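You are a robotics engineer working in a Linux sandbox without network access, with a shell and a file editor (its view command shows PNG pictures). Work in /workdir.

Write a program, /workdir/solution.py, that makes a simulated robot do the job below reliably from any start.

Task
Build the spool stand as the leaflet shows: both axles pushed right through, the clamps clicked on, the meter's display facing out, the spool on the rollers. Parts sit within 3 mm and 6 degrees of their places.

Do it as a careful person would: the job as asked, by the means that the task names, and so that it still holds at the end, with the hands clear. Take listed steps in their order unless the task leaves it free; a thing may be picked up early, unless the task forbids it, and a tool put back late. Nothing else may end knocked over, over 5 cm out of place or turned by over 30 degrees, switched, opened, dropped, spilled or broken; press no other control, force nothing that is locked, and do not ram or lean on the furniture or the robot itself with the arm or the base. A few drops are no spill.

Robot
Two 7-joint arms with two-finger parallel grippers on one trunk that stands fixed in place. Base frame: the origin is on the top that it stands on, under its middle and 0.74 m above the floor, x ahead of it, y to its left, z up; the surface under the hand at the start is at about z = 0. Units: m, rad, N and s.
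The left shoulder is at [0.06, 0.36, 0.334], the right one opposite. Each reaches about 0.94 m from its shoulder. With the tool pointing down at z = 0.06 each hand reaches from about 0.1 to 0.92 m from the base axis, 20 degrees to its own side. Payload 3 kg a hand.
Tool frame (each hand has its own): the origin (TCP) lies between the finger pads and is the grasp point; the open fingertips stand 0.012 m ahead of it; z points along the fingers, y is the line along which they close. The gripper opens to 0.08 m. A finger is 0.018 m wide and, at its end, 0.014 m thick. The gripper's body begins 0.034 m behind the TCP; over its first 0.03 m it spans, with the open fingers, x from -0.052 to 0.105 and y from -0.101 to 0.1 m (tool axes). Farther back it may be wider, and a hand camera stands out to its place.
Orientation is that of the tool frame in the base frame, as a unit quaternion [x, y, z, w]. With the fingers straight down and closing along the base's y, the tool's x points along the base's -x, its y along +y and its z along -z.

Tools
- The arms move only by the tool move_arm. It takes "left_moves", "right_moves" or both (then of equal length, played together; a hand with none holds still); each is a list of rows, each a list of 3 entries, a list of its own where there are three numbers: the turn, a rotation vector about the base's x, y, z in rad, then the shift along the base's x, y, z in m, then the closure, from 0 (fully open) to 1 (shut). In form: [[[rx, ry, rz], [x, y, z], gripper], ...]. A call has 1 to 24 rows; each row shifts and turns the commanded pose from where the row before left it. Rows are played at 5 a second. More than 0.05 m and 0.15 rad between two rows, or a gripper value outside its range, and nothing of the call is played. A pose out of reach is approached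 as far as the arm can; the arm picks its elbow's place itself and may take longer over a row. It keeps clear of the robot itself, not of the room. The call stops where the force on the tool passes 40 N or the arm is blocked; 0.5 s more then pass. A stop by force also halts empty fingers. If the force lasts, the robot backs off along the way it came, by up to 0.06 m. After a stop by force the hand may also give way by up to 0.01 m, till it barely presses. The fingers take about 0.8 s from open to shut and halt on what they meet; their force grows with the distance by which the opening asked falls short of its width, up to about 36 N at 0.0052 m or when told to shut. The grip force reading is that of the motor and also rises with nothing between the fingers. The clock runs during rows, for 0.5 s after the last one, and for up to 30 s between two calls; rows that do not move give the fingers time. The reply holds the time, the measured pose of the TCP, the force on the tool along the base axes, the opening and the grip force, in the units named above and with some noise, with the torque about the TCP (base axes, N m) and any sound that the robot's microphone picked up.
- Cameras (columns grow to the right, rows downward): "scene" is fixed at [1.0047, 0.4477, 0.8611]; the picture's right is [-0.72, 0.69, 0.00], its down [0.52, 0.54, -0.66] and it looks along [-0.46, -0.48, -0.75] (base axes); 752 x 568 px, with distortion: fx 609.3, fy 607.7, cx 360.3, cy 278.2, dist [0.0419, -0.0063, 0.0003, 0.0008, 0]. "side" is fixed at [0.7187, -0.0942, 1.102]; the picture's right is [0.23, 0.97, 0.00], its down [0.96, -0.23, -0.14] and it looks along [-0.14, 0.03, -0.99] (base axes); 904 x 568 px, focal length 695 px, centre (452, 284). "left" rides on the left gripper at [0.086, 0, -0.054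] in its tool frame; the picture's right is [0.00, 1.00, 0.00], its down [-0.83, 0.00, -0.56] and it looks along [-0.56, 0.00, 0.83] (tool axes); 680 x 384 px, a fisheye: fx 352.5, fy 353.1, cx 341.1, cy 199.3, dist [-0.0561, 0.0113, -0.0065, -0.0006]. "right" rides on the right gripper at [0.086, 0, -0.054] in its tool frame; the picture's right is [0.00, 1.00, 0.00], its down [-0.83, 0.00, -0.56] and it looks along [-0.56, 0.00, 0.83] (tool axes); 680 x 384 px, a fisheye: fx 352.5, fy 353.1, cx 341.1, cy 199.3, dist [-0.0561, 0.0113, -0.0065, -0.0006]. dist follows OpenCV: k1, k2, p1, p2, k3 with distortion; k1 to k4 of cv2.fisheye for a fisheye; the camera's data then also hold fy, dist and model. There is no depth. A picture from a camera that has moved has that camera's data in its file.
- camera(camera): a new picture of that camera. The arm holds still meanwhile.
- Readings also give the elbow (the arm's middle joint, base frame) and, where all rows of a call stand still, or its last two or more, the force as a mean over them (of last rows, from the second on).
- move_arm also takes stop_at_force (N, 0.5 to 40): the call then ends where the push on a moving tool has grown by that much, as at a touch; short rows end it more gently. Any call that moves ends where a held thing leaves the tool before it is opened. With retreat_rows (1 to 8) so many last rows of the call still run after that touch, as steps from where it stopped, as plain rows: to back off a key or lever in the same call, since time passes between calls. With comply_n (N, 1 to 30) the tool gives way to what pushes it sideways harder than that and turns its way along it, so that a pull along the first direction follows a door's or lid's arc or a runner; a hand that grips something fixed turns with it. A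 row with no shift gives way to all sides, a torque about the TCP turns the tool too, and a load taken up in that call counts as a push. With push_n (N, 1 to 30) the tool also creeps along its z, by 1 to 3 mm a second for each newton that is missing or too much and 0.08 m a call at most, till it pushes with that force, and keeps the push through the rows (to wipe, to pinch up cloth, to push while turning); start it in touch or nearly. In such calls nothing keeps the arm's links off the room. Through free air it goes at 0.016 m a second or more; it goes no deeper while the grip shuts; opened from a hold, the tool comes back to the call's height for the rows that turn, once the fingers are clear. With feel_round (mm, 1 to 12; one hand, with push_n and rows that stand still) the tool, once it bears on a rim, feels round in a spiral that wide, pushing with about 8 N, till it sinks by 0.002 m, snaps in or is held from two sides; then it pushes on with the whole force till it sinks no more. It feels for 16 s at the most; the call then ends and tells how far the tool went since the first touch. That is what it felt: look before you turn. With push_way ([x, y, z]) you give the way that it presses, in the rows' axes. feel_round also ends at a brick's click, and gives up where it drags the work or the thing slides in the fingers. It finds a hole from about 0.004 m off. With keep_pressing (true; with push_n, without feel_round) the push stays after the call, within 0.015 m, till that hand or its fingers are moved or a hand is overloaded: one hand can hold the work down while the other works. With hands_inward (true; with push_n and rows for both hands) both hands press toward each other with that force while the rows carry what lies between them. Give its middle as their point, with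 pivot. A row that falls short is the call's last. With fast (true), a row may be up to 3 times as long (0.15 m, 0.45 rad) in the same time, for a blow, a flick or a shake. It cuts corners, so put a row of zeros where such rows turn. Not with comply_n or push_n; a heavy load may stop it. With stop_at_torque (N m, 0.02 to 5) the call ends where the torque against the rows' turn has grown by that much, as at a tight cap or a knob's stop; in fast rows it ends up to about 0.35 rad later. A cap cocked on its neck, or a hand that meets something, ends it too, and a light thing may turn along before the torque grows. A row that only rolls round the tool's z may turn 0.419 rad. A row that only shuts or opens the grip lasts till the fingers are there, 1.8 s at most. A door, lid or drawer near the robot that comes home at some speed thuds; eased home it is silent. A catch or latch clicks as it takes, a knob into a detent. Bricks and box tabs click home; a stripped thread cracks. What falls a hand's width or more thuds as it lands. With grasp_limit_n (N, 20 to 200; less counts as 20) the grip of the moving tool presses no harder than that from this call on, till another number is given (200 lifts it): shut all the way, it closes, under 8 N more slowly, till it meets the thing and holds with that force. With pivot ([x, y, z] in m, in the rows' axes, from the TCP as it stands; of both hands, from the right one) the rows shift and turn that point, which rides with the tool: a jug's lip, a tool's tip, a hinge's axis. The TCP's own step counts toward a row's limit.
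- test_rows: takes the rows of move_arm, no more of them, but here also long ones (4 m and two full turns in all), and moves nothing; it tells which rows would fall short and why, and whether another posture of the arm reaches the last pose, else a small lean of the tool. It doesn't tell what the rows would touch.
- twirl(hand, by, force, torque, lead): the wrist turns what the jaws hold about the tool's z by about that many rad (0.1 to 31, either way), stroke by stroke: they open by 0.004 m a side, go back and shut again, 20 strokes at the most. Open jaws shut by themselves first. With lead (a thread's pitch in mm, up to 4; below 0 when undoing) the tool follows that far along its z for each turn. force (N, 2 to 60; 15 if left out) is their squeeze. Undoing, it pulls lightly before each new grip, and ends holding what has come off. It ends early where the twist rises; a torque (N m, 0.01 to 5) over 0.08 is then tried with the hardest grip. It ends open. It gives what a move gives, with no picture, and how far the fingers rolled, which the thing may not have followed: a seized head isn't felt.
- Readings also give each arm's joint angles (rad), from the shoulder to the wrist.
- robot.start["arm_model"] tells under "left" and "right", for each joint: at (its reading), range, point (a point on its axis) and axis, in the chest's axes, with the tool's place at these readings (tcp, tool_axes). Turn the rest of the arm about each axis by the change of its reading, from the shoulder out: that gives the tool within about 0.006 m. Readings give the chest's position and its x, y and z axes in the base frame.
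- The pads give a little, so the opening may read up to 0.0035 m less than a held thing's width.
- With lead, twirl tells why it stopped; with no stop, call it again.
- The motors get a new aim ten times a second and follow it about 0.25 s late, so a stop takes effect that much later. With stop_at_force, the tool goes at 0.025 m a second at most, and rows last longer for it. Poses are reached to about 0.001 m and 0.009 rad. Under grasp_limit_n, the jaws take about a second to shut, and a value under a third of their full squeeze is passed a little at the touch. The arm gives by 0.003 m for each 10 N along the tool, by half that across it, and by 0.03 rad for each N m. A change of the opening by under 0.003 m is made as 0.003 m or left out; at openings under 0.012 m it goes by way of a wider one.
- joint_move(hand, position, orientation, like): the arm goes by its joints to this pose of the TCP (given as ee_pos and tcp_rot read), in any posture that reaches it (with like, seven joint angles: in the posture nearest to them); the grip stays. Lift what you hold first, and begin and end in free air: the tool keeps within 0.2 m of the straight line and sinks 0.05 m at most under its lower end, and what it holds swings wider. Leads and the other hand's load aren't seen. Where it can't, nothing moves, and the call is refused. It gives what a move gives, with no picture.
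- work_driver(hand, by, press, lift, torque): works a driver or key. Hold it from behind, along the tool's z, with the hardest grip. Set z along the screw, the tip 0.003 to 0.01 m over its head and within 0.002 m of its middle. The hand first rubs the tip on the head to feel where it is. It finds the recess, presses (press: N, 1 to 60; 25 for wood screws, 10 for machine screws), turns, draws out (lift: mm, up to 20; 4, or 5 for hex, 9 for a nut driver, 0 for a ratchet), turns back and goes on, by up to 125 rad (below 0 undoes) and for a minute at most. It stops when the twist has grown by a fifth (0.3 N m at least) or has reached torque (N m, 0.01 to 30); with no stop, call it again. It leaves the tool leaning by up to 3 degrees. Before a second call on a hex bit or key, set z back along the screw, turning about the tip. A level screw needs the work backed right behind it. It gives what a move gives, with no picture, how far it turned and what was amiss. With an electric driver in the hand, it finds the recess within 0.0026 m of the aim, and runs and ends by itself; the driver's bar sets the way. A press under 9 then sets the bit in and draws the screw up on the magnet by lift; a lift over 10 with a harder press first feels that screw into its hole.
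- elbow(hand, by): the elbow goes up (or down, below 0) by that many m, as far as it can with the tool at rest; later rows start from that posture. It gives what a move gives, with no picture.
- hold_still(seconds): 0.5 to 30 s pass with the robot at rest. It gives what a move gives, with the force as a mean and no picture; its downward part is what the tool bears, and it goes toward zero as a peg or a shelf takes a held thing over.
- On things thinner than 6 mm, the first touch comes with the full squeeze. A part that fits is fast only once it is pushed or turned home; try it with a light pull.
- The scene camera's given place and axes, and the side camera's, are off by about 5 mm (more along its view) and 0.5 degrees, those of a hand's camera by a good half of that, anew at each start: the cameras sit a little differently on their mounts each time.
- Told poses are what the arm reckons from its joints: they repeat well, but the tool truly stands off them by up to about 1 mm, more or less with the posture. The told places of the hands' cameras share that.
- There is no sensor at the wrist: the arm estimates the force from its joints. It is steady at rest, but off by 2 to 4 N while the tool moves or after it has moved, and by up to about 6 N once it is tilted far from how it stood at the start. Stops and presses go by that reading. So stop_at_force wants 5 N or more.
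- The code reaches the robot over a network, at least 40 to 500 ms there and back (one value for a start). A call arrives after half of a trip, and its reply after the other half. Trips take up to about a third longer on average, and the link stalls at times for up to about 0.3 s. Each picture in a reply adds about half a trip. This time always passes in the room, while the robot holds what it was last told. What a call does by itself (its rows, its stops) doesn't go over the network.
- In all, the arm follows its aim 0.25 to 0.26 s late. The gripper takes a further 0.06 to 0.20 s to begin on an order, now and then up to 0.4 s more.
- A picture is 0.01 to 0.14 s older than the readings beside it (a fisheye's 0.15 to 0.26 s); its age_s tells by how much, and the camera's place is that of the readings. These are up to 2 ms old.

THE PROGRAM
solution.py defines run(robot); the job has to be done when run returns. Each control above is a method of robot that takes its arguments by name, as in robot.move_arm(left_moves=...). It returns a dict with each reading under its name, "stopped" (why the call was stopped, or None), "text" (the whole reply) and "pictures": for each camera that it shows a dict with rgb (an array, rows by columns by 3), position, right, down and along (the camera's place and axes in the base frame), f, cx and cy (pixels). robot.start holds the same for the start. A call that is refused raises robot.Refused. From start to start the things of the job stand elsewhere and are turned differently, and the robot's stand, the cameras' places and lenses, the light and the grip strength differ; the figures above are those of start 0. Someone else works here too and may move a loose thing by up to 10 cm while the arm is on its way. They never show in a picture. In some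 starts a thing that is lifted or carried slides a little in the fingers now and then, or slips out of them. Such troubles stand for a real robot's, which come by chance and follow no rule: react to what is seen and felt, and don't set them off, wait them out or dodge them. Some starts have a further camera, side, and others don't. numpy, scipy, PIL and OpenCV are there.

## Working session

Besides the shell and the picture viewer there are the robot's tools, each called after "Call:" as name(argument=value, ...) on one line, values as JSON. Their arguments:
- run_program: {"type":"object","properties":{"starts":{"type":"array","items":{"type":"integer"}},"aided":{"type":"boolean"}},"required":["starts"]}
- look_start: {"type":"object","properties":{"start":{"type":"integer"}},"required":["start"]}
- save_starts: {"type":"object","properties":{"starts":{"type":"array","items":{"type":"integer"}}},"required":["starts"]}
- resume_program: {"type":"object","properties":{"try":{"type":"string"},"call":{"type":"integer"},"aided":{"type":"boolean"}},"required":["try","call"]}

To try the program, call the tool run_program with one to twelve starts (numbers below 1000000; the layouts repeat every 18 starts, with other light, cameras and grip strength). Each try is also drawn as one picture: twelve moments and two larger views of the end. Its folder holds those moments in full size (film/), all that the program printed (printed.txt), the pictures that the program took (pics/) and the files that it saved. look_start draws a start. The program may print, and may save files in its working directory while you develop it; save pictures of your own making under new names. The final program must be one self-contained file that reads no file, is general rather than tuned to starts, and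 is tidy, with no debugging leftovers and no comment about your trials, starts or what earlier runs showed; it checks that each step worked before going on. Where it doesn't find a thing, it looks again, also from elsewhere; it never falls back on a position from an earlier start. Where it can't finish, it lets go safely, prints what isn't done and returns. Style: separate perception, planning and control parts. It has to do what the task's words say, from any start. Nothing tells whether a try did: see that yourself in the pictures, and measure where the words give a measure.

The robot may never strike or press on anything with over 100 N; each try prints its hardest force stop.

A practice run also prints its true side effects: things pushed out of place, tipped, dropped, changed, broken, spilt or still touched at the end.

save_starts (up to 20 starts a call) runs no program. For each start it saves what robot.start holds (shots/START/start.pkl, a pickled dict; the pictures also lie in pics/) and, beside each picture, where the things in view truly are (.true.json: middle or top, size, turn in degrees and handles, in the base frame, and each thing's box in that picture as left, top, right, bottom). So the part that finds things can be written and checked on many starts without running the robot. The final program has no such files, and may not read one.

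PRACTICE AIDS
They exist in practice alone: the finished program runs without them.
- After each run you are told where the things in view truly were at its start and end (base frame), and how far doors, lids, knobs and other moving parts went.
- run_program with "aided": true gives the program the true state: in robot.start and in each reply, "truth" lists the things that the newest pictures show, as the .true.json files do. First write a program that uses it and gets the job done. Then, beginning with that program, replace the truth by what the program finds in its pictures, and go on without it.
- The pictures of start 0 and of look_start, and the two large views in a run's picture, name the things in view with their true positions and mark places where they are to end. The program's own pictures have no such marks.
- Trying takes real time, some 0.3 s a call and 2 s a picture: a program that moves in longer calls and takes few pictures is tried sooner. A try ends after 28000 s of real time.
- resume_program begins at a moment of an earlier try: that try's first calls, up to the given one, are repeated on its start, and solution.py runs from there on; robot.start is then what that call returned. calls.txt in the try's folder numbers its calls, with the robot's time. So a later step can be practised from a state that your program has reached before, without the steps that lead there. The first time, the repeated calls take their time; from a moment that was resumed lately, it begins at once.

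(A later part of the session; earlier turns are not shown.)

```bash
cd /workdir; cat src/90_job.py
```

```text
# ---------------------------------------------------------------------------------------------
# The job
# ---------------------------------------------------------------------------------------------

# Where on the board the hands look to see all of the bench.
SURVEY = [(-0.09, 0.05), (0.08, 0.17), (-0.09, 0.29), (0.08, 0.41),
          (0.08, -0.41), (-0.09, -0.29), (0.08, -0.17), (-0.09, -0.05)]
# By how many mm a part is set off its reckoned way, try after try, after each look; then it is gripped anew.
NUDGES = np.array([[(0, 0), (1.2, 0), (-1.2, 0), (0, 1.2), (0, -1.2)],
                   [(0, 0), (1.3, 1.3), (-1.3, -1.3), (1.3, -1.3), (-1.3, 1.3)]])
# How high over the bench a hand travels: with a load, which may slip, and without one.
LOW, HIGH = 0.028, 0.15
# How many moves a step may take before the job is given up.
PATIENCE = 14


class Job:
    def __init__(self, robot):
        self.robot = robot
        self.arms = [Arm(robot, side) for side in ("left", "right")]
        self.scene = Scene([Picture(data) for data in robot.start["pictures"].values()])
        self.vain_hunts = dict.fromkeys(KINDS, 0)

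    def other(self, arm):
        return self.arms[arm is self.arms[0]]

    def go(self, arm, goal, floor=LOW, wait=2):
        """Takes a hand to a pose over whatever is in the way; if it meets something, it backs off to the middle."""
        obstacles = self.scene.obstacles()
        postures, strains = arm.chain.postures(goal[None], obstacles)
        if not np.isfinite(strains[0]):
            raise Trouble(f"the {arm.side} arm can't reach there")
        try:
            arm.play(plan_route(arm, goal, postures[0], obstacles, floor), wait=wait)
        except Blocked:
            arm.chain.jams.append(postures[0])
            arm.shift(0.05 * unit(carry(self.scene.board, 0.4 * Z) - arm.aim[:3, 3]), step=0.02)
            raise
        if abs(arm.joints[2]) > abs(postures[0, 2]) + 0.3:
            arm.raise_elbow()

    def park(self, arm):
        """Clears a hand away to its own side."""
        if not arm.parked:
            self.go(arm, make_pose((0.48, 0.42 if arm.side == "left" else -0.40, 0.33), DOWN), HIGH, wait=0)
            arm.parked = True

    # Looking

    def look_at(self, target, far, arms=None, **wishes):
        """A picture of a point from above, by an empty hand."""
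        arms = [arm for arm in arms or self.arms if not arm.load]
        arm, pose = plan_view(arms, target, far, self.scene.obstacles(), **wishes)
        self.park(self.other(arm))
        self.go(arm, pose, HIGH)
        return arm.look()

    def survey(self):
        """Looks the bench over with both hands, and finds out how their cameras sit."""
        shots = {arm: [(self.robot.start["pictures"][arm.side], tool_at_start(self.robot, arm.side))] for arm in self.arms}
        for x, y in SURVEY:
            target = carry(self.scene.board, (x, y, 0))
            for arm in self.arms[::1 if y > 0 else -1]:
                try:
                    _, pose = plan_view([arm], target, 0.41, self.scene.obstacles(), lowest=0.28)
                except Trouble:
                    continue
                self.park(self.other(arm))
                arm.opening = WIDEST
                self.go(arm, pose, HIGH)
                shots[arm].append((arm.photograph(), arm.pose))
                break
        pictures = []
        for arm in self.arms:
            arm.mount = find_mount(shots[arm])
            NOTE("mount", None, arm.mount, 0, arm.side)
            pictures += [Picture(data, arm.mount, [Body(fingers_shape(WIDEST), tool)]) for data, tool in shots[arm][1:]]
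        self.scene.search_all(pictures)
        return pictures

    def look_round(self, place, far, count):
        """Pictures of a place from different sides."""
        pictures = []
        with contextlib.suppress(Trouble):
            for _ in range(count):
                pictures.append(self.look_at(place, far, unlike=pictures))
        return pictures

    def overviews(self, kind):
        """Ever more pictures of where such parts were last, and then of the whole bench; each time with how many
        places in them are worth a closer look."""
        for part in [part for part in self.scene.lost if part.kind is kind][:-3:-1]:
            pictures = []
            for sides in np.outer(SIGNS, self.scene.board[:3, 1]), np.outer(SIGNS, self.scene.board[:3, 0]):
                for side in sides:
                    with contextlib.suppress(Trouble):
                        pictures.append(self.look_at(part.middle * (1, 1, 0) + 0.03 * Z, 0.33, sides=[side]))
                yield pictures, 2
        yield self.survey(), 5

    def hunt(self, kind):
        """Looks for a missing part, and takes a close look at whatever might be it."""
        scene, missing, seen = self.scene, self.scene.missing(kind), []
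        for pictures, count in self.overviews(kind):
            places = likely_places(kind, scene.views(pictures), scene.board, count + len(seen)) if pictures else []
            places = [place for place in places if all(np.linalg.norm(place - other) > 0.025 for other in seen)]
            for place in places[:count]:
                if scene.missing(kind) == missing:
                    seen.append(place)
                    scene.search(kind, self.look_round(place, 0.2 + kind.shape.radius, 3), place)
            if scene.missing(kind) < missing:
                return
        self.vain_hunts[kind] += 1

    def find_stand(self, picture):
        """Finds the stand in a picture or, if it has moved out of that, in pictures from elsewhere."""
        scene = self.scene
        if not scene.follow_stand([picture]):
            if not scene.search_stand([picture]):
                scene.search_stand(self.look_round(scene.base.middle, 0.35, 2))
            raise Trouble("the stand is not where it was")

    def see_display(self, meter, picture):
        """Looks at both faces of the meter, as far as they can be seen, until its display shows."""
        orient_meter(meter, picture, self.scene.bodies(meter))
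        for facing in (meter.pose[:3, 0], -meter.pose[:3, 0]):
            if not meter.display_seen and abs(facing[2]) < 0.7:
                picture = self.look_at(meter.middle, 0.22, sides=[facing])
                self.scene.confirm(meter, [picture], 3)
                orient_meter(meter, picture, self.scene.bodies(meter))

    def show_display(self, arm):
        """Holds the meter up before the other hand's camera, to see which way round it is."""
        meter, viewer = arm.load, self.other(arm)
        for side, spin in itertools.product((1, -1), turns(X, 4)):
            view = view_pose(METER.shape.middle, 0.2, spin @ turn(swing(SIGHT, -side * X)))
            meeting = plan_meeting(arm, arm.grasp, viewer, Grasp(view, None), meter.shape, self.scene)
            if meeting is not None and not meter.display_seen:
                self.go(arm, meeting @ arm.grasp.pose)
                self.measure_grasp(arm, arm.look())
                self.come_up(viewer, meeting @ view)
                orient_meter(meter, viewer.look(), arm.bodies(arm.pose)[:1])
                arm.grasp = Grasp(invert(meter.pose) @ arm.pose, arm.grasp.grip)
                self.draw_away(viewer)
        if not meter.display_seen:
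            raise Trouble("the meter's display is not to be seen")

    # Handling

    def plan_pick(self, part, step):
        """The reach to pick a part up with: to seat it at once or, failing that, to get it into another grasp."""
        picks, seats = pick_reaches(self.arms, part, self.scene), seat_reaches(self.arms, part, step, self.scene)
        return (plan_direct(picks, seats) or len(part.rests) < 3 and plan_by_board(picks, seats, part, self.scene)
                or (plan_handover(picks, seats, part.shape, self.scene) or [easiest(picks)])[0])

    def look_over(self, part, step):
        """A picture of a part from the side on which a jaw will touch it, if that can be told."""
        far, picture = 0.22 + part.shape.radius, None
        if reach := self.plan_pick(part, step):
            with contextlib.suppress(Trouble):
                picture = self.look_at(part.middle, far, [reach.arm], sides=np.outer(SIGNS, reach.tool[:3, 1]), lowest=HIGH)
        picture = picture or self.look_at(part.middle, far, lowest=HIGH)
        self.scene.confirm(part, [picture], 4)
        part.pose = squared(part.kind, part.pose, self.scene.board)
        return picture

    def fetch(self, step):
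        """Picks up the nearest part for a step, or else whatever lies in the way of that."""
        scene = self.scene
        if scene.missing(step.kind) and self.vain_hunts[step.kind] < (1 if scene.loose(step.kind) else 3):
            self.hunt(step.kind)
        if not scene.loose(step.kind):
            raise Trouble(f"no {step.kind.name} is to be seen")
        part = min(scene.loose(step.kind), key=lambda part: distance(part.pose, scene.seat(step)))
        if not self.pick_up(part, step):
            other = in_the_way(self.arms, part, scene)
            if not (other and self.pick_up(other, self.open_steps(other.kind)[0])):
                raise Trouble(f"there is no way to take hold of the {part.kind.name}")

    def pick_up(self, part, step):
        """Picks a part up, unless it turns out to sit in one of its places; tells whether there was a way."""
        scene, overview = self.scene, self.look_over(part, step)
        if part.kind is METER:
            self.see_display(part, overview)
        for other in self.open_steps(part.kind):
            if not other.clicks and scene.in_place(part, other):
                scene.put(part, other)
                return True
        reach = self.plan_pick(part, step)
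        if not reach:
            return False
        arm, planned = reach.arm, part.pose
        self.park(self.other(arm))
        arm.opening = reach.opening
        self.go(arm, backed(reach.tool, 0.045), HIGH if arm.parked else LOW)
        scene.confirm(part, [overview, arm.look()], 2.5)
        if distance(planned, part.pose) > 8 * MM:
            raise Trouble(f"the {part.kind.name} has moved")
        way_out = scene.way_out(part)
        arm.take(part, reach.grasp, reach.site.twist)
        if step.clicks and scene.in_place(part, step, step.drop):
            self.release(arm, step, reach.opening)
        else:
            arm.shift(way_out, step=0.008)
        return True

    def set_down(self, arm, seats=None):
        """Lowers the load on to the board and lets it go, if there is a place for it; tells whether there was."""
        reach = plan_rest(arm, arm.load, arm.grasp, self.scene, seats)
        if reach:
            self.go(arm, moved(reach.tool, 0.03 * Z))
            arm.shift(-0.018 * Z, step=0.01)
            arm.shift(-0.015 * Z, step=1.5 * MM, touch=6)
            arm.load.rests += (arm.load.middle,)
            arm.let_go(reach.opening)
        return bool(reach)

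    def lay_aside(self, arm):
        if not self.set_down(arm):
            raise Trouble("there is no place to put it down")

    def regrip(self, arm, step):
        """Gets the load out of a grasp that does not serve: by way of the board, or of the other hand."""
        seats = seat_reaches(self.arms, arm.load, step, self.scene)
        if not (len(arm.load.rests) < 3 and self.set_down(arm, seats) or self.hand_over(arm, seats)):
            self.lay_aside(arm)

    def come_up(self, arm, goal):
        """Brings a hand to the other one, along its fingers."""
        self.go(arm, backed(goal, 0.075), HIGH, wait=0)
        arm.play([goal], step=0.02, wait=2)

    def draw_away(self, arm):
        arm.shift(-0.075 * arm.aim[:3, 2], step=0.03)
        self.park(arm)

    def hand_over(self, giver, seats):
        """Passes a part to the other hand, if that one can take it in a way to seat it; tells whether it could."""
        part, taker = giver.load, self.other(giver)
        plan = plan_handover([Reach(giver, giver.grasp, giver.pose, 0.0, None)], seats, part.shape, self.scene)
        if not plan:
            return False
        _, reach, meeting = plan
        self.go(giver, meeting @ giver.grasp.pose)
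        if self.measure_grasp(giver, giver.look()) > 2.5 * MM:
            raise Trouble(f"the {part.kind.name} has slid in the hand")
        taker.opening = opening_for(reach.grasp.grip.width, 6)
        self.come_up(taker, backed(part.pose @ reach.grasp.pose, 0.045))
        try:
            part.pose, found = fit_edges(part, [taker.look()], giver.bodies(giver.pose)[:1], (2, 2, 2, 1, 1, 1))
            NOTE("hand", part, part.pose, found, 0)
            taker.take(part, reach.grasp)
        except Trouble:
            self.draw_away(taker)
            raise
        giver.load = None
        giver.let_go(opening_for(giver.grasp.grip.width, 6))
        self.draw_away(giver)
        return True

    def measure_grasp(self, arm, picture):
        """Finds a hand's load in its own picture; gives how far that is from where it was thought to be."""
        part, before = arm.load, arm.load.corners
        self.scene.fit_load(part, picture, arm.pose)
        arm.grasp = Grasp(invert(part.pose) @ arm.pose, arm.grasp.grip)
        return np.linalg.norm(part.corners - before, axis=1).max()

    def take_bearings(self, arm):
        """Finds the stand and the hand's load in one picture."""
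        picture = arm.look()
        self.find_stand(picture)
        self.measure_grasp(arm, picture)

    def line_up(self, arm, step):
        """Holds a part over its place; gives the reach that seats it, or None if the hand's grasp has none."""
        for count in range(5):
            reach = plan_seat(arm, step, self.scene)
            view = reach and moved(reach.tool, step.rise * Z)
            if not reach or count and distance(view, arm.pose) < 8 * MM and angle(view, arm.pose) < 5 * DEG:
                return reach
            self.go(arm, view)
            self.take_bearings(arm)
        raise Trouble("the part does not stay put in the hand")

    def insert(self, arm, step, reach):
        """Takes a part into its place; if it does not go in, it is drawn out again."""
        part, axes = arm.load, self.scene.base.pose[:3, :3]
        way = axes @ step.way
        entry = moved(reach.tool, -way * (step.depth - step.drop + 2) * MM)
        over = moved(entry, (arm.aim - entry)[2, 3] * Z)
        arm.play([over, moved(entry, -way * 3 * MM)], step=0.02, wait=1)
        for nudge in NUDGES[arm.misses] @ (axes[:, 0], np.cross(way, axes[:, 0])) * MM:
            arm.settle(moved(entry, nudge), way, 0.6 * MM)
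            outside = arm.aim
            arrived = arm.push(reach.tool, way, step)
            if arrived and self.followed(arm, step):
                return self.release(arm, step, reach.opening)
            arm.play([outside], step=0.008, wait=1)
            if arrived:
                break
        arm.misses += 1
        arm.play([over], step=0.02)
        raise Trouble(f"the {part.kind.name} did not go in")

    def followed(self, arm, step):
        """Whether a part has gone into its place with the hand, and has not been pushed back between the pads."""
        picture = arm.look()
        self.scene.follow_stand([picture])
        self.scene.fit_load(arm.load, picture, arm.pose)
        return self.scene.in_place(arm.load, step, step.drop + step.slack)

    def release(self, arm, step, opening):
        """Lets a part go in its place, after pressing it home if it has to click, and sees that it sits there."""
        part = arm.load
        if step.clicks:
            arm.press()
        arm.let_go(opening)
        picture = arm.look()
        self.find_stand(picture)
        if not self.scene.fit_seated(part, step, picture) or step.clicks and not arm.clicked:
            raise Trouble(f"the {part.kind.name} does not sit in its place")
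        self.scene.put(part, step)

    def advance(self, step):
        """Makes the next move that a step needs, from how things stand."""
        arm = next((arm for arm in self.arms if arm.load), None)
        if arm:
            self.park(self.other(arm))
        if not self.scene.base:
            self.hunt(BASE)
        elif not arm:
            self.fetch(step)
        elif arm.load.kind is not step.kind:
            self.lay_aside(arm)
        elif step.kind is METER and not arm.load.display_seen:
            self.show_display(arm)
        elif arm.misses < len(NUDGES) and (reach := self.line_up(arm, step)):
            self.insert(arm, step, reach)
        else:
            self.regrip(arm, step)

    def done(self, step):
        return any(part.step is step for part in self.scene.parts)

    def open_steps(self, kind):
        return [step for step in STEPS if step.kind is kind and not self.done(step)]

    def carry_out(self, step):
        for _ in range(PATIENCE):
            try:
                self.advance(step)
            except Trouble as trouble:
                print(f"{step.kind.name}: {trouble}")
                NOTE("trouble", None, None, 0, str(trouble))
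                if isinstance(trouble, Slip):
                    self.scene.forget(trouble.part)
            if self.done(step):
                return
        raise Trouble(f"the {step.kind.name} could not be put in")

    def build(self):
        self.survey()
        for kind in filter(self.scene.missing, KINDS):
            self.hunt(kind)
        for step in STEPS:
            while not self.done(step):
                self.carry_out(step)

    def stand_back(self):
        """Puts down what is held, and takes the hands away."""
        for arm in sorted(self.arms, key=lambda arm: bool(arm.load)):
            for _ in range(3):
                with contextlib.suppress(Trouble):
                    if arm.load:
                        self.set_down(arm)
                    self.park(arm)


def run(robot):
    job = Job(robot)
    try:
        job.build()
    except Trouble as trouble:
        print(f"Stopped: {trouble}. Not done:", ", ".join(step.kind.name for step in STEPS if not job.done(step)))
    finally:
        job.stand_back()
```

```bash
cd /workdir; cat src/20_kit.py; cat src/80_control.py
```

```text
# ---------------------------------------------------------------------------------------------
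# The kit, the bench and the hand
# ---------------------------------------------------------------------------------------------

@dataclass
class Grip:
    """Where a part may be pinched: a spot (mm), the closing axis, the width there, how far the TCP may stay
    behind the spot, how little the grip is liked, and the room that the open jaws leave on each side."""
    spot: tuple
    axis: np.ndarray
    width: float
    backs: tuple
    cost: float = 0.0
    room: float = 9.0


@dataclass(eq=False)
class Kind:
    """A kind of part, whose frame is parallel to the base's when it is seated.

    It can lie with any of `rests` up, looks and fits the same under the rotations `alike`, and is
    looked for by the colours in `tells`, or else by the first of its colours.
    """
    name: str
    shape: Shape
    rests: list
    alike: list
    grips: list = ()
    tells: tuple = ()

    @property
    def round(self):
        return len(self.alike) > 2

    @cached_property
    def mark(self):
        """The piece of it that it is looked for by."""
        return Shape(**{colour: self.shape.by_colour[colour] for colour in self.tells or self.shape.colours[:1]})


def turns(axis, count):
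    return [turn(axis * 2 * np.pi * k / count) for k in range(count)]


def both_ends(rotations):
    return [rotation @ flip for rotation in rotations for flip in turns(Z, 2)]


def cheek_solids():
    solids = [box(-60, 60, -6, 6, 0, 20), box(-12.7, 12.7, -6, 6, 20, 23)]
    for s in SIGNS:
        solids += [box(s * 12.7, s * 28.4, -6, 6, 20, 37), box(s * 51.6, s * 60, -6, 6, 20, 37),
                   box(s * 28.4, s * 51.6, -4.4, 4.4, 20, 23)]
        for side in SIGNS:
            solids += [box(s * x0, s * x1, side * 4.4, side * 6, 20, top)
                       for x0, x1, top in ((28.4, 34.5, 37), (34.5, 45.5, 28), (45.5, 51.6, 37))]
    return solids


def base_solids():
    solids = [box(-98, 98, -58, 58, 0, 8), *tray(0, 0, 15.3, 19.3, 2, 8, 17.5),
              *tray(83, 0, 8.15, 25, 2.2, 8, 18.5), *tray(-85, 0, 7.05, 7.05, 2.2, 8, 26.6)]
    for side in SIGNS:
        solids += tray(0, side * 36, 61.2, 7.2, 2, 8, 22.8)
        for x in (-40, 40):
            solids += [box(x + x0, x + x1, side * 11, side * 17, 8, top)
                       for x0, x1, top in ((-15.7, -12.65, 47), (-12.65, 12.65, 31.4), (12.65, 15.7, 47))]
    return solids


BASE = Kind("base", Shape(3.0, grey=base_solids()), [Z], [np.eye(3)])
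CARTRIDGE = Kind(
    "cartridge", Shape(orange=[box(-13.9, 13.9, -17.9, 17.9, 0, 25)], grey=[box(-14, 14, -18, 18, 25, 28)]),
    [Z, X, Y, -Z], turns(Z, 2),
    [Grip((0, 0, 20), Y, 36, (7, 3)), Grip((0, 0, 14), Z, 28, (0, 6), 2),
     *(Grip((0, 0, z), axis, width, (0, 7), 2) for z in (4, 14) for axis, width in ((X, 28), (Y, 36)))],
    ("orange", "grey"))
CHEEK = Kind(
    "cheek", Shape(blue=cheek_solids()), [Z, Y, -Z], turns(Z, 2),
    [*(Grip((x, 0, 29), Y, 12, (8,)) for x in (-40, 40)), *(Grip((x, 0, 12), Y, 12, (0, 8), 3) for x in (-40, 0, 40)),
     *(Grip((x, 0, 18.5), Z, 37, (0, 8, 11), 2) for x in (-54, -21, 21, 54)), Grip((0, 0, 11.5), Z, 23, (8, 11), 2, 5)])
BEARING = Kind(
    "bearing", Shape(1.2, steel=[cylinder(1, 11, -3.5, 3.5), cylinder(1, 5.8, -3.7, 3.7)],
                     red=[cylinder(1, 8.8, -3.6, 3.6)]),
    [Z, Y], both_ends(turns(Y, 24)),
    [Grip((0, 0, 0), Y, 7, (13.5,)), *(Grip((0, 0, 0), r @ X, 22, (4, 9.5, 11.2), 3) for r in turns(Y, 12)[:6])],
    ("steel", "red"))
ROLLER = Kind(
    "roller", Shape(dark=[cylinder(1, 12, -26, 26), *(cylinder(1, 16, s * 26, s * 29) for s in SIGNS)]),
    [Z, Y], both_ends(turns(Y, 24)),
    [Grip((0, 0, 0), r @ X, 24, (4,)) for r in turns(Y, 24)[:12]] + [Grip((0, 0, 0), Y, 58, (0, 8), 3)])
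AXLE = Kind(
    "axle", Shape(steel=[cylinder(1, 4.0, -46, 42), cylinder(1, 2.8, -51, -46)],
                  red=[cylinder(1, 9, 42.6, 57.4), cylinder(1, 8.4, 42, 58)]),
    [Z, Z + 0.056 * Y], turns(Y, 24),
    [Grip((0, 53.5, 0), r @ X, 18, (3, 5)) for r in turns(Y, 24)[:12]] + [Grip((0, 10, 0), X, 7.6, (3, 7), 3)],
    ("red",))
CLAMP = Kind(
    "clamp", Shape(yellow=[box(-60, 60, -6, 6, 20, 28), box(-27, 27, -6, 6, 12, 20), box(-12, 12, -6, 6, 0, 12),
                           *(box(s * 54, s * 60, -6, 6, 12, 20) for s in SIGNS)]),
    [Z, Y, -Z], turns(Z, 2),
    [Grip((0, 0, 22), Y, 12, (4,)), Grip((0, 0, 6), Y, 12, (0, 7), 3),
     Grip((0, 0, 14), Z, 28, (0, 7.5), 2), *(Grip((x, 0, 24), Z, 8, (0, 7.5), 2) for x in (-40, 40))])
GUIDE = Kind(
    "guide", Shape(green=[box(-6, 6, -6, 6, 0, 68), cylinder(0, 12, -6, 6, (0, 0, 68))]),
    [Z, X, Y + 0.088 * Z], turns(Z, 2),
    [Grip((0, 0, 68), X, 12, (3,)), Grip((0, 0, 68), Y, 24, (3, 7.5), 1),
     *(Grip((0, 0, z), axis, 12, (0, 7.5), 2) for z in (20, 44) for axis in (X, Y))])
METER = Kind(
    "meter", Shape(dark=[box(-7, 7, -24, 24, 0, 32)], display=[box(6, 7.1, -20.3, 20.3, 12, 31.8)]),
    [Z, X, -X, -Z, Y], [np.eye(3)],
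    [Grip((0, 0, 22), X, 14, (4,)), Grip((0, 0, 22), Y, 48, (4,), 1), *(Grip((0, 0, z), Y, 48, (6.5, 11), 2) for z in (3, 17)),
     *(Grip((0, y, 16), Z, 32, (0, 6.5), 1) for y in (-10, 0, 10)),
     *(Grip((0, y, 22), X, 14, (4,), 1) for y in (-14, 14))])
SPOOL = Kind(
    "spool", Shape(3.0, 26, purple=[cylinder(1, 62, -19.5, 19.5)], grey=[cylinder(1, 70, s * 19.5, s * 22) for s in SIGNS]),
    [Z, Y], both_ends(turns(Y, 24)), [Grip((0, 0, 0), Y, 44, (50,), room=13), Grip((48, 0, 0), X, 44, (19,), 6)],
    ("purple", "grey"))
KINDS = (SPOOL, BASE, CHEEK, CLAMP, GUIDE, AXLE, CARTRIDGE, ROLLER, METER, BEARING)


@dataclass(eq=False)
class Step:
    """A step of the leaflet: a part's place in the base's frame (mm) and how it goes in.

    It goes in along `way` at `pace` mm a row, and is guided over the last `depth` mm. It is let go `drop` mm
    short of its place, or up to `slack` mm earlier if it meets a force of `touch` N; one that has to bear on a stop
    is pushed up to `beyond` mm further, and one that `clicks` is pressed home. `follows` marks the axes along which
    the place moves with the cheeks, which have play in their slots.
    """
    kind: Kind
    place: tuple
    depth: float
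    drop: float = 0.5
    follows: tuple = (0, 0, 0)
    way: tuple = (0, 0, -1)
    clicks: bool = False
    pace: float = 2.0
    touch: float = 8.0
    slack: float = 2.0
    beyond: float = 0.0

    @property
    def rise(self):
        """How far over its place the part is held to be seen together with the stand."""
        return (min(self.depth, 28) + 12) * MM


STEPS = [
    Step(CARTRIDGE, (0, 0, 10), 7.5),
    *(Step(CHEEK, (0, y, 10), 12.8) for y in (36, -36)),
    *(Step(BEARING, (x, y, 44), 14, 3.5, (1, 1, 0), slack=4) for y in (36, -36) for x in (-40, 40)),
    *(Step(ROLLER, (x, 0, 43.4), 28, 2, (0, 1, 0)) for x in (-40, 40)),
    *(Step(AXLE, (x, 0, 43.6), 93, 0.3, (1, 1, 0), (0, -1, 0), pace=1.5, touch=5, beyond=2) for x in (-40, 40)),
    *(Step(CLAMP, (0, y, 35.6), 11.5, 2.5, (1, 1, 0), clicks=True) for y in (36, -36)),
    Step(GUIDE, (-85, 0, 10), 16.6),
    Step(METER, (83, 0, 10), 8.5),
    Step(SPOOL, (0, 0, 115), 10),
]

# The leaflet lies on a wedge and leans back by 30 degrees; it is found by the figure at its lower right.
SHEET = Shape(10.0, anything=[box(-3, 0, -210, 210, 0, 297)])
LEAFLET = Shape(10.0, anything=[box(-back, 0, -211, 211, low, 297) for back, low in ((25, 0), (65, 25), (128, 55))])
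FIGURE = Kind("leaflet", Shape(purple=[box(-1, 0, 90, 163, 32, 56)], grey=[box(-1, 0, 50, 203, 0, 7)],
                               yellow=[box(-1, 0, 90, 163, z, z + 8) for z in (19, 61)]),
              [X + 1.732 * Z], [np.eye(3)])

# The kit board, its label, the wall at the end of the bench and the bench's top, in the board's frame.
BOARD = Shape(8.0, anything=[box(-160, 160, -440, 440, 0, 8)])
BOARD_TOP = 8 * MM
LABEL = Shape(10.0, steel=[box(128, 156, -425, -295, 7, 8)])
WALL = Shape(40.0, anything=[box(-700, 90, -760, -605, 0, 1000)])
BENCH = Shape(100.0, anything=[box(-300, 204, -595, 590, -30, 0)])


def forks(ys, inner, seat, top):
    """Forks that a rod lies in."""
    return [box(x0, x1, y - 2.5, y + 2.5, 8, z) for y in ys
            for x0, x1, z in ((-inner - 3, -inner, top), (-inner, inner, seat), (inner, inner + 3, top))]


# The board's cradles: the kind that they hold, their shape, and the places (mm) of the parts in them.
CRADLES = [(kind, Shape(board=solids), make_pose(np.array(place) * MM)) for kind, solids, places in (
    (CHEEK, tray(0, 0, 61.5, 7.2, 2, 8, 18), [(70, y, 8) for y in (-395, -333)]),
    (CLAMP, tray(0, 0, 13, 7.2, 2, 8, 18), [(-85, y, 8) for y in (-395, -333)]),
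    (BEARING, tray(0, 0, 12, 4.3, 2, 8, 18), [(x, y, 19) for x in (40, 110) for y in (-255, -195)]),
    (ROLLER, forks((-14, 14), 12.6, 14, 25), [(x, -225, 26) for x in (-120, -50)]),
    (AXLE, forks((-28, 30), 4.5, 17, 23.5), [(x, 228, 21) for x in (55, 115)]),
    (GUIDE, tray(0, 0, 7, 7, 2, 8, 22), [(-60, -125, 8)]),
    (SPOOL, tray(0, 0, 32, 24, 3, 8, 21), [(-70, 330, 80)])) for place in places]

# The robot's post and the feet of its arms, in the base frame.
TRUNK = Shape(20.0, anything=[cylinder(2, 50, 0, 900), *(cylinder(2, 95, 0, 400, (50, s * 360, 0)) for s in SIGNS)])

# The tool's frame: fingers down, the hand camera's place, and the way in which it sees best.
DOWN = np.diag([-1.0, 1.0, -1.0])
CAMERA = np.array([86, 0, -54]) * MM
SIGHT = turn(-27 * DEG * Y) @ Z
WIDEST = 80
PADS = Shape(1.0, dark=[box(-8.5, 8.7, s * 40, s * 49.3, -5.5, 9.5) for s in SIGNS])
BETWEEN_PADS = Shape(anything=[box(-10, 10, -42, 42, -8, 11)])
HAND_BODY = Shape(4.0, anything=[
    box(-24, 24, -101, 101, -44, -34), box(-33, 33, -103, 103, -100, -44), box(-53, -30, -22, 22, -90, -42),
    box(68, 111, -24, 24, -94, -43), box(30, 75, -18, 18, -104, -60), cylinder(2, 52, -230, -100)])


@lru_cache(maxsize=None)
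def fingers_shape(opening):
    """The fingers in the tool's frame, with the jaws so many mm apart."""
    return Shape(4.0, anything=[box(-half, half, s * opening / 2, s * (opening / 2 + out), z0, z1) for s in SIGNS
                                for half, out, z0, z1 in ((9, 14.2, -6, 12), (9.5, 20, -15, -6), (10.5, 26.5, -36, -15))])


@lru_cache(maxsize=None)
def hand_shape(opening):
    return Shape(4.0, anything=fingers_shape(opening).by_colour["anything"] + HAND_BODY.by_colour["anything"])


# ---------------------------------------------------------------------------------------------
# Control
# ---------------------------------------------------------------------------------------------

def tool_at_start(robot, side):
    return make_pose(robot.start[f"{side}_ee_pos"], Rotation.from_quat(robot.start[f"{side}_tcp_rot"]).as_matrix())


class Blocked(Trouble):
    """An arm has not got to where it was sent."""


class Slip(Trouble):
    """A part has left the hand."""

    def __init__(self, part):
        super().__init__(f"the {part.kind.name} slipped out of the hand")
        self.part = part


class Arm:
    """One arm with its gripper and camera, and the part that it holds."""

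    def __init__(self, robot, side):
        start = robot.start
        self.robot, self.side, self.reply = robot, side, start
        chest = make_pose(start["chest position"], Rotation.from_matrix(start["chest axes"]).as_matrix().T)
        self.chain = Chain(start["arm_model"][side], chest)
        self.aim, self.opening, self.mount = self.pose, WIDEST, np.eye(4)
        self.load, self.grasp, self.misses, self.clicked, self.parked = None, None, 0, False, False

    def read(self, name):
        return np.array(self.reply[f"{self.side}_{name}"])

    @property
    def pose(self):
        return make_pose(self.read("ee_pos"), Rotation.from_quat(self.read("tcp_rot")).as_matrix())

    @property
    def joints(self):
        return self.read("joint angles")

    @property
    def width(self):
        return float(self.read("grip_width")) / MM

    @property
    def holds(self):
        """Whether the jaws stand as far apart as the grasp is wide."""
        return 0.6 * self.grasp.grip.width < self.width < self.grasp.grip.width + 3

    def bodies(self, pose):
        """The hand and its load with the tool at a pose."""
        hand = Body(hand_shape(round(max(self.width, self.opening))), pose)
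        return [hand, Body(self.load.shape, pose @ invert(self.grasp.pose))] if self.load else [hand]

    def command(self, name, **arguments):
        try:
            self.reply = getattr(self.robot, name)(**arguments)
        except self.robot.Refused as refusal:
            raise Trouble(f"the robot refused: {refusal}") from refusal
        self.clicked |= "snap" in self.reply["text"]

    def raise_elbow(self):
        self.command("elbow", hand=self.side, by=0.3)

    def photograph(self):
        return self.robot.camera(camera=self.side)["pictures"][self.side]

    def look(self):
        return Picture(self.photograph(), self.mount, [Body(fingers_shape(round(self.width)), self.pose)])

    def play(self, poses, step=0.045, wait=0, touch=None):
        """Moves the tool through poses. With `touch` (N) it stops at a touch, and tells whether it got through."""
        rows, closure = [], 1 - self.opening / WIDEST
        for start, end in zip([self.aim, *poses], poses):
            rotation, shift = turn_between(start, end), (end - start)[:3, 3]
            count = int(np.ceil(max(np.linalg.norm(shift) / step, np.linalg.norm(rotation) / 0.14) - 1e-6))
            rows += [[(rotation / count).tolist(), (shift / count).tolist(), closure] for _ in range(count)]
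        rows += [[[0, 0, 0], [0, 0, 0], closure]] * wait
        stopped, options, self.parked = None, {"stop_at_force": touch} if touch else {}, False
        while rows and not stopped:
            self.command("move_arm", **{f"{self.side}_moves": rows[:24]}, **options)
            rows, stopped = rows[24:], self.reply["stopped"]
        self.aim = poses[-1] if len(poses) else self.aim
        fell_short = distance(self.aim, self.pose) > 0.02
        if stopped or fell_short:
            self.aim = self.pose
        if self.load:
            self.load.pose = self.pose @ invert(self.grasp.pose)
            if not self.holds or "left the tool" in (stopped or ""):
                part, self.load = self.load, None
                raise Slip(part)
        if stopped and not (touch and "as much as was asked" in stopped):
            raise Blocked(f"the {self.side} arm was {stopped}")
        if fell_short and not stopped:
            raise Blocked(f"the {self.side} arm fell short")
        return not stopped

    def shift(self, vector, **options):
        return self.play([moved(self.aim, vector)], **options)

    def settle(self, goal, way, within):
        """Corrects the aim until the tool and its load read as being in line with a pose."""
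        marks = carry(invert(self.pose), self.load.corners) if self.load else np.zeros((1, 3))
        for _ in range(5):
            shift, rotation = (goal - self.pose)[:3, 3], turn_between(self.pose, goal)
            if np.linalg.norm(np.cross(carry(goal, marks) - carry(self.pose, marks), way), axis=1).max() < within:
                return
            rotation *= np.abs(rotation) > 0.35 * DEG
            self.play([moved(self.aim, 0.8 * (shift - way * (shift @ way)), 0.6 * rotation)], wait=1)

    def set_jaws(self, opening):
        self.opening = opening
        self.play([], wait=2)

    def take(self, part, grasp, twist=0.0):
        """Closes in on a part from a little way back, and grips it, which turns it by the twist."""
        goal, opening = moved(part.pose @ grasp.pose, rotation=twist * Z), self.opening
        self.play([backed(goal, 0.03)], step=0.01, wait=1)
        self.settle(goal, goal[:3, 2], 0.7 * MM)
        self.shift(goal[:3, 2] * (goal[:3, 2] @ (goal - self.pose)[:3, 3]), step=0.004, wait=1, touch=8)
        if distance(self.pose, goal) < 3.5 * MM:
            part.pose = goal @ invert(grasp.pose)
            self.grasp = grasp.as_measured(part, self.pose)
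            self.set_jaws(0)
            if self.holds:
                self.load, self.misses, self.clicked = part, 0, False
                part.held, part.missed = True, ()
                return
        part.missed += (goal,)
        self.let_go(opening)
        raise Trouble(f"the {self.side} hand missed the {part.kind.name}")

    def push(self, goal, way, step):
        """Pushes the load along a way, as a step asks; tells whether the tool got to its goal."""
        def short():
            return way @ (goal - self.pose)[:3, 3] / MM

        self.shift((short() + step.beyond) * MM * way, step=step.pace * MM, wait=1, touch=step.touch)
        NOTE("push", self.load, self.load.pose, short(), (self.reply["stopped"], self.read("force"), invert(goal) @ self.pose))
        return short() < step.slack

    def press(self):
        """Presses the load down firmly, and eases off again."""
        self.shift(-18 * MM * Z, step=1.5 * MM, touch=28)
        NOTE("click", self.load, self.load.pose, self.clicked, (self.reply["stopped"], self.read("force")))
        self.play([self.pose], wait=1)

    def let_go(self, opening):
        """Opens the jaws and draws back along the fingers."""
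        if self.load:
            self.load.held, self.load = False, None
        self.set_jaws(opening)
        self.shift(-0.045 * self.aim[:3, 2], step=0.012, wait=2)
```

```bash
cd /workdir; cat src/70_planning.py
```

```text
# ---------------------------------------------------------------------------------------------
# Planning: routes, viewpoints and grasps
# ---------------------------------------------------------------------------------------------

def tilt(pose):
    """The angle between the fingers and straight down."""
    return float(np.arccos(np.clip(-pose[2, 2], -1, 1)))


def backed(pose, by):
    """The tool's pose drawn back along its fingers."""
    return moved(pose, -by * pose[:3, 2])


def cheapest(options, extra, most=3000):
    """Of (cost, option) pairs, the option that costs least with its extra cost, which is slow to find."""
    best, least = None, np.inf
    for cost, option in sorted(options, key=lambda pair: pair[0])[:most]:
        if cost < least and cost + (more := extra(option)) < least:
            best, least = option, cost + more
    return best


def plan_route(arm, goal, posture, obstacles, floor):
    """Poses that take the tool to a goal on a straight line seen from above, as low over a floor as is safe."""
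    count = 2 + int(max(distance(arm.aim, goal) / 0.025, np.abs(posture - arm.joints).max() / 0.12))
    shares = np.linspace(0, 1, count)[:, None]
    poses = arm.chain.forward(arm.joints + shares * (posture - arm.joints))[2]
    poses[:, :3, 3] = arm.aim[:3, 3] + shares * (goal - arm.aim)[:3, 3]
    poses[0], poses[-1] = arm.aim, goal
    rises = np.zeros(count)
    for k, pose in enumerate(poses):
        while True:
            bodies = arm.bodies(moved(pose, rises[k] * Z))
            if min(body.corners[:, 2].min() for body in bodies) > floor and clearance(bodies, obstacles, 0.02) > 0.011:
                break
            rises[k] += 0.008
            if pose[2, 3] + rises[k] > 0.5:
                raise Trouble("there is no free way for the hand")
    heights = poses[:, 2, 3] + rises
    heights = np.max([np.r_[heights[0], heights[:-1]], heights, np.r_[heights[1:], heights[-1]]], axis=0)
    if rises.any():
        poses[:, 2, 3] = np.minimum(np.maximum.accumulate(heights), np.maximum.accumulate(heights[::-1])[::-1])
    return [*poses, goal]


def view_pose(target, far, rotation):
    """The tool's pose with which its camera looks at a point from so far away."""
    return make_pose(target - rotation @ (CAMERA + far * SIGHT), rotation)


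def plan_view(arms, target, far, obstacles, unlike=(), sides=(), lowest=0.0):
    """An arm and a pose to look at a point, if possible from one of some sides and unlike some earlier pictures."""
    rotations = [yaw @ turn(lean * DEG * Y) @ DOWN for yaw in turns(Z, 12) for lean in (-15, 5, 25, 45)]
    poses = np.array([view_pose(target, far, rotation) for rotation in rotations])
    sights = poses[:, :3, :3] @ SIGHT
    costs = sum((8 * np.maximum(sights @ unit(target - picture.eye) - 0.7, 0) for picture in unlike), 3 * (1 + sights[:, 2]))
    costs = costs + 6 * np.min([1 + sights @ side for side in (sides if len(sides) else [0 * Z])], axis=0)
    options = []
    for arm in arms:
        postures, strains = arm.chain.postures(poses, obstacles)
        efforts = costs + strains + 0.15 * np.abs(postures - arm.joints).sum(1) + 0.1 * (1 + poses[:, 0, 0])
        options += [(effort, (arm, pose)) for effort, pose in zip(efforts, poses) if np.isfinite(effort) and pose[2, 3] > lowest]
    screens = [body for body in obstacles if body.gap_to_points(target[None], MM) > 0]

    def blocked(view):
        arm, pose = view
        eye = carry(pose, CAMERA)
        if clearance(arm.bodies(pose), obstacles, 0.03) < 0.02:
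            return np.inf
        return 8 * any(body.hides(eye, (target + 0.03 * unit(eye - target))[None]) for body in screens)

    view = cheapest(options, blocked)
    if not view:
        raise Trouble("there is no place to look from")
    return view


@dataclass(eq=False)
class Grasp:
    """The tool's pose in a part's frame, with its grip and with how little it is liked."""
    pose: np.ndarray
    grip: Grip
    cost: float = 0.0

    def as_measured(self, part, tool):
        """The grasp that a tool really has on a part, which the pads keep centred and square."""
        change = invert(part.pose @ self.pose) @ tool
        rotation = turn(turn_between(np.eye(4), change) * Y)
        return Grasp(self.pose @ make_pose(change[:3, 3] * (1, 0, 1), rotation), self.grip)


@lru_cache(maxsize=None)
def grasps_of(kind):
    """All grasps on a kind of part; those that hold its bulk out of the camera's sight cost more."""
    grasps = []
    for grip in kind.grips:
        for sign, spin, back in itertools.product(SIGNS, turns(Y, 24), grip.backs):
            pose = make_pose(np.array(grip.spot) * MM, turn(swing(Y, sign * grip.axis)) @ spin)
            unseen = max(0.0, -carry(invert(pose), kind.shape.middle)[0] - 15 * MM)
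            grasps.append(Grasp(backed(pose, back * MM), grip, grip.cost + 0.3 * grip.backs.index(back) + 100 * unseen))
    return grasps


class Site:
    """A part's pose among obstacles, and the shifts by which it is brought there or taken away.

    With a `twist`, the hand comes so far askew about the vertical, and its jaws turn the part as they shut.
    """

    def __init__(self, body, alike, shifts, obstacles, twist=0.0):
        self.body, self.alike, self.shifts, self.obstacles, self.twist = body, alike, shifts, obstacles, twist
        self.rooms = {}

    def room(self, tool, grip):
        """The room (mm) that open jaws can leave on each side of the part, and a cost for how tight it all is."""
        key = (tool.round(4) + 0.0).tobytes(), grip.width
        if key not in self.rooms:
            self.rooms[key] = self._room(tool, grip)
        return self.rooms[key]

    def _room(self, tool, grip):
        def keep(hands, obstacles, margin):
            return all(clearance([hand], obstacles, margin * MM) >= margin * MM for hand in hands)

        closed = [Body(hand_shape(int(grip.width)), moved(tool, shift)) for shift in self.shifts]
        if keep(closed, self.obstacles, -1):
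            slant = ((grip.width + 18 * abs(np.sin(self.twist))) / np.cos(self.twist) - grip.width) / 2
            for room, margin, cost in ((grip.room, 2.5, 0), (5, 1.5, 0.3), (3, 0.2, 1.5), (3, -1, 5)):
                room += slant
                opened = (Body(hand_shape(opening_for(grip.width, room)), backed(tool, by)) for by in (0, 0.015, 0.04))
                if keep(opened, [self.body, *self.obstacles], margin):
                    return room, cost + sum(1.5 * (not keep(closed, self.obstacles, gap)) for gap in (0.5, 2))
        return 0, np.inf

    def reaches(self, arms, grasps):
        """The ways in which the arms can reach grasps on the part, as upright as its like poses allow."""
        poses = np.array([self.body.pose @ make_pose(rotation=alike) for alike in self.alike])
        tools = poses @ np.array([grasp.pose for grasp in grasps])[:, None]
        tools[..., :3, :3] = turn(self.twist * Z) @ tools[..., :3, :3]
        downs = -tools[..., 2, 2]
        which, like = np.nonzero((downs > np.cos(64 * DEG)) & (downs > downs.max(1, keepdims=True) - 0.04))
        tools, reaches = tools[which, like], []
        _, first, same = np.unique(tools.round(4).reshape(-1, 16) + 0.0, True, True, axis=0)
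        for arm in arms if len(tools) else ():
            postures, strains = arm.chain.postures(tools[first], self.obstacles)
            costs = (strains + 0.05 * np.abs(postures - arm.joints).sum(1))[same.ravel()]
            reaches += [Reach(arm, grasps[k], tool, cost + 3 * tilt(tool) ** 2 + 4 * abs(self.twist), self)
                        for k, tool, cost in zip(which, tools, costs) if np.isfinite(cost)]
        return reaches


def opening_for(width, room):
    return int(min(width + 2 * room, WIDEST))


@dataclass(eq=False)
class Reach:
    """An arm's tool at a grasp on a part."""
    arm: "Arm"
    grasp: Grasp
    tool: np.ndarray
    cost: float
    site: Site

    @property
    def opening(self):
        return opening_for(self.grasp.grip.width, self.site.room(self.tool, self.grasp.grip)[0])

    @property
    def tightness(self):
        return self.site.room(self.tool, self.grasp.grip)[1] if self.site else 0.0


def pick_reaches(arms, part, scene, *ignored):
    """The ways to pick a part up, askew if there is no room otherwise; those like one that has missed it cost more."""
    reaches, obstacles = [], scene.obstacles(part, *ignored)
    for twist in np.array([0, -25, 25, -50, 50]) * DEG:
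        reaches += Site(part, [np.eye(3)], [scene.way_out(part)], obstacles, twist).reaches(arms, grasps_of(part.kind))
        if twist >= 0 and len(part.missed) < 2 and (best := easiest(reaches)) and best.tightness < 5:
            break
    for reach, missed in itertools.product(reaches, part.missed):
        reach.cost += 2 * np.exp(-distance(reach.tool, missed) / 0.012 - angle(reach.tool, missed) / 3)
    return reaches


def in_the_way(arms, part, scene):
    """A loose part that keeps the hands from picking up another one, or None."""
    others = [other for other in scene.parts if not other.step and other not in (part, scene.base)]
    others = sorted(others, key=lambda other: np.linalg.norm(other.middle - part.middle))[:3]
    return next((other for other in others if easiest(pick_reaches(arms, part, scene, other))), None)


def seat_site(part, step, scene):
    seat = scene.seat(step)
    out = -seat[:3, :3] @ step.way * MM
    return Site(Body(part.shape, moved(seat, out * step.drop)), part.kind.alike,
                [out * step.depth / 2, out * step.depth, step.rise * Z], scene.obstacles(part))


def seat_reaches(arms, part, step, scene):
    """The ways in which the arms can seat a part."""
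    reaches = seat_site(part, step, scene).reaches(arms, grasps_of(part.kind))
    return [reach for reach in reaches if np.isfinite(reach.tightness)]


def easiest(reaches):
    """The reach that costs least among those that have room, or None."""
    return cheapest([(reach.grasp.cost + reach.cost, reach) for reach in reaches], lambda reach: reach.tightness)


def plan_direct(picks, seats):
    """A reach to pick a part up with, with which the same hand can also seat it."""
    seats_by_grasp = {}
    for seat in seats:
        seats_by_grasp.setdefault((seat.arm, seat.grasp), []).append(seat)
    options = [(pick.grasp.cost + pick.cost + seat.cost, (pick, seat))
               for pick in picks for seat in seats_by_grasp.get((pick.arm, pick.grasp), ())]
    pair = cheapest(options, lambda pair: np.inf if np.isinf(pair[0].tightness) else sum(r.tightness for r in pair))
    return pair and pair[0]


def plan_seat(arm, step, scene):
    """The reach with which a hand can seat the part that it holds."""
    return easiest(seat_site(arm.load, step, scene).reaches([arm], [arm.grasp]))


def free_spots(part, scene, count):
    """Places on the board, well apart, with room round them and near a part but not where it was put before."""
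    spots = carry(scene.board, flat_grid(np.linspace(-0.08, 0.08, 5), np.linspace(-0.36, 0.36, 37), 0.015).reshape(-1, 3))
    free = np.min([body.shape.distance(carry(invert(body.pose), spots)) for body in scene.bodies(part)], axis=0)
    costs = 1.2 * np.linalg.norm(spots - part.middle, axis=1) - 40 * np.minimum(free, part.shape.radius + 0.05)
    costs += sum(np.linalg.norm(spots - rest, axis=1) < 0.05 for rest in part.rests)
    for _ in range(count):
        spot = spots[costs.argmin()]
        yield costs.min(), spot
        costs[np.linalg.norm(spots - spot, axis=1) < 0.05] = np.inf


def plan_rest(arm, part, grasp, scene, seats=None):
    """The reach with which a hand can put a part down on the board; if given, so that it can be taken to some seats."""
    obstacles, options = scene.obstacles(part), []
    for (cost, spot), fall in itertools.product(free_spots(part, scene, 4), (1, 5, 15)):
        for pose in resting_poses(part.kind, spot, BOARD_TOP, part.kind.rests):
            site = Site(Body(part.shape, moved(pose, fall * MM * Z)), part.kind.alike, [0.02 * Z], obstacles)
            reaches = site.reaches([arm], [grasp])
            if reaches and site.body.gap(scene.bodies(part), 8 * MM) >= 8 * MM:
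                landed = Site(Body(part.shape, pose), part.kind.alike, [0.02 * Z], obstacles)
                options += [(cost + fall + reach.cost, (reach, landed)) for reach in reaches]

    def hindrance(option):
        reach, landed = option
        if seats is not None and np.isfinite(reach.tightness):
            arms, grasps = (list(dict.fromkeys(column)) for column in zip(*((s.arm, s.grasp) for s in seats)))
            if not plan_direct(landed.reaches(arms, grasps), seats):
                return np.inf
        return reach.tightness

    option = cheapest(options, hindrance, 150) if seats is None or seats else None
    return option and option[0]


def plan_by_board(picks, seats, part, scene):
    """A reach to pick a part up with, to put it down again in a way in which it can be taken to its seat."""
    def stands(pick):
        return min((alike @ pick.grasp.pose[:3, 2])[2] for alike in part.kind.alike) < -0.6

    picks = sorted(filter(stands, picks), key=lambda pick: pick.grasp.cost + pick.cost)
    picks = itertools.islice((pick for pick in picks if pick.tightness < 2), 4)
    return next((pick for pick in picks if plan_rest(pick.arm, part, pick.grasp, scene, seats)), None)


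@lru_cache(maxsize=None)
def hands_fit(offset, first_width, second_width):
    """Whether two hands, one at an offset from the other, can pass a part; only their fingers may come close."""
    hands = (np.eye(4), first_width), (np.reshape(offset, (4, 4)), second_width)
    for by, margin in ((0.0, 1.5 * MM), (0.012, 1.5 * MM), (0.04, 8 * MM)):
        for (still, held), (moving, width) in (hands, hands[::-1]):
            coming = Body(hand_shape(opening_for(width, 6)), backed(moving, by))
            if Body(hand_shape(int(held)), still).gap([coming], margin) < margin:
                return False
    return Body(HAND_BODY, np.eye(4)).gap([Body(HAND_BODY, hands[1][0])], 8 * MM) >= 8 * MM


def plan_meeting(giver, giving, taker, taking, shape, scene):
    """The pose, low over a free piece of the board, in which a part can be handed over; None if there is none."""
    left, right = (grasp.pose[:3, 2] for grasp in (giving, taking)[::1 if giver.side == "left" else -1])
    upright = turn(swing(unit(right - left), Y))
    obstacles = scene.obstacles()
    spots = carry(scene.board, [(0.02, y, z) for y in (-0.22, -0.14, 0, 0.14, 0.22) for z in (0.12, 0.16, 0.21)])
    risks = [15 * spot[2] + sum(3 if part is scene.base else 0.4 for part in scene.parts if not part.held
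                                and part.gap_to_points(spot[None] * (1, 1, 0), 1) < 0.05) for spot in spots]
    rotations = [turn(yaw * DEG * Z) @ roll @ upright for yaw in (-30, 0, 30) for roll in turns(Y, 12)]
    poses = np.array([make_pose(spot - r @ shape.middle, r) for spot in spots for r in rotations])
    costs = np.repeat(risks, len(rotations))
    hands = [(arm, backed(grasp.pose, by)) for arm, grasp in ((giver, giving), (taker, taking)) for by in (0, 0.12)]
    for arm, tool in hands:
        tools = poses @ tool
        worth = np.isfinite(costs) & (tools[:, 2, 2] < 0.15)
        costs[~worth] = np.inf
        if worth.any():
            costs[worth] += arm.chain.postures(tools[worth], obstacles)[1]

    def blocked(pose):
        bodies = [Body(hand_shape(WIDEST), pose @ tool) for _, tool in hands]
        return np.inf if clearance([Body(shape, pose), *bodies], obstacles, 0.02) < 0.02 else 0

    return cheapest([pair for pair in zip(costs, poses) if np.isfinite(pair[0])], blocked, 150)


def plan_handover(picks, seats, shape, scene):
    """A reach to pick a part up with, one of the other arm to seat it with, and the pose to pass it in; or None."""
    def fitting(reaches):
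        best = {}
        for reach in sorted(reaches, key=lambda reach: reach.grasp.cost + reach.cost):
            if (reach.arm, reach.grasp) not in best and np.isfinite(reach.tightness):
                best[reach.arm, reach.grasp] = reach
        return [(reach.grasp.cost + reach.cost + reach.tightness, reach) for reach in best.values()]

    options = []
    for (first, pick), (second, seat) in itertools.product(fitting(picks), fitting(seats)):
        offset = invert(pick.grasp.pose) @ seat.grasp.pose
        if pick.arm is not seat.arm and offset[2, 2] < 0.3:
            cost = first + second + abs(offset[2, 2] + 0.5) - 20 * np.linalg.norm(offset[:3, 3])
            options.append((cost, tuple(offset.round(5).flat), pick, seat))
    fits = ((pick, seat) for _, offset, pick, seat in sorted(options, key=lambda option: option[0])
            if hands_fit(offset, pick.grasp.grip.width, seat.grasp.grip.width))
    for pick, seat in itertools.islice(fits, 12):
        meeting = plan_meeting(pick.arm, pick.grasp, seat.arm, seat.grasp, shape, scene)
        if meeting is not None:
            return pick, seat, meeting
    return None
```

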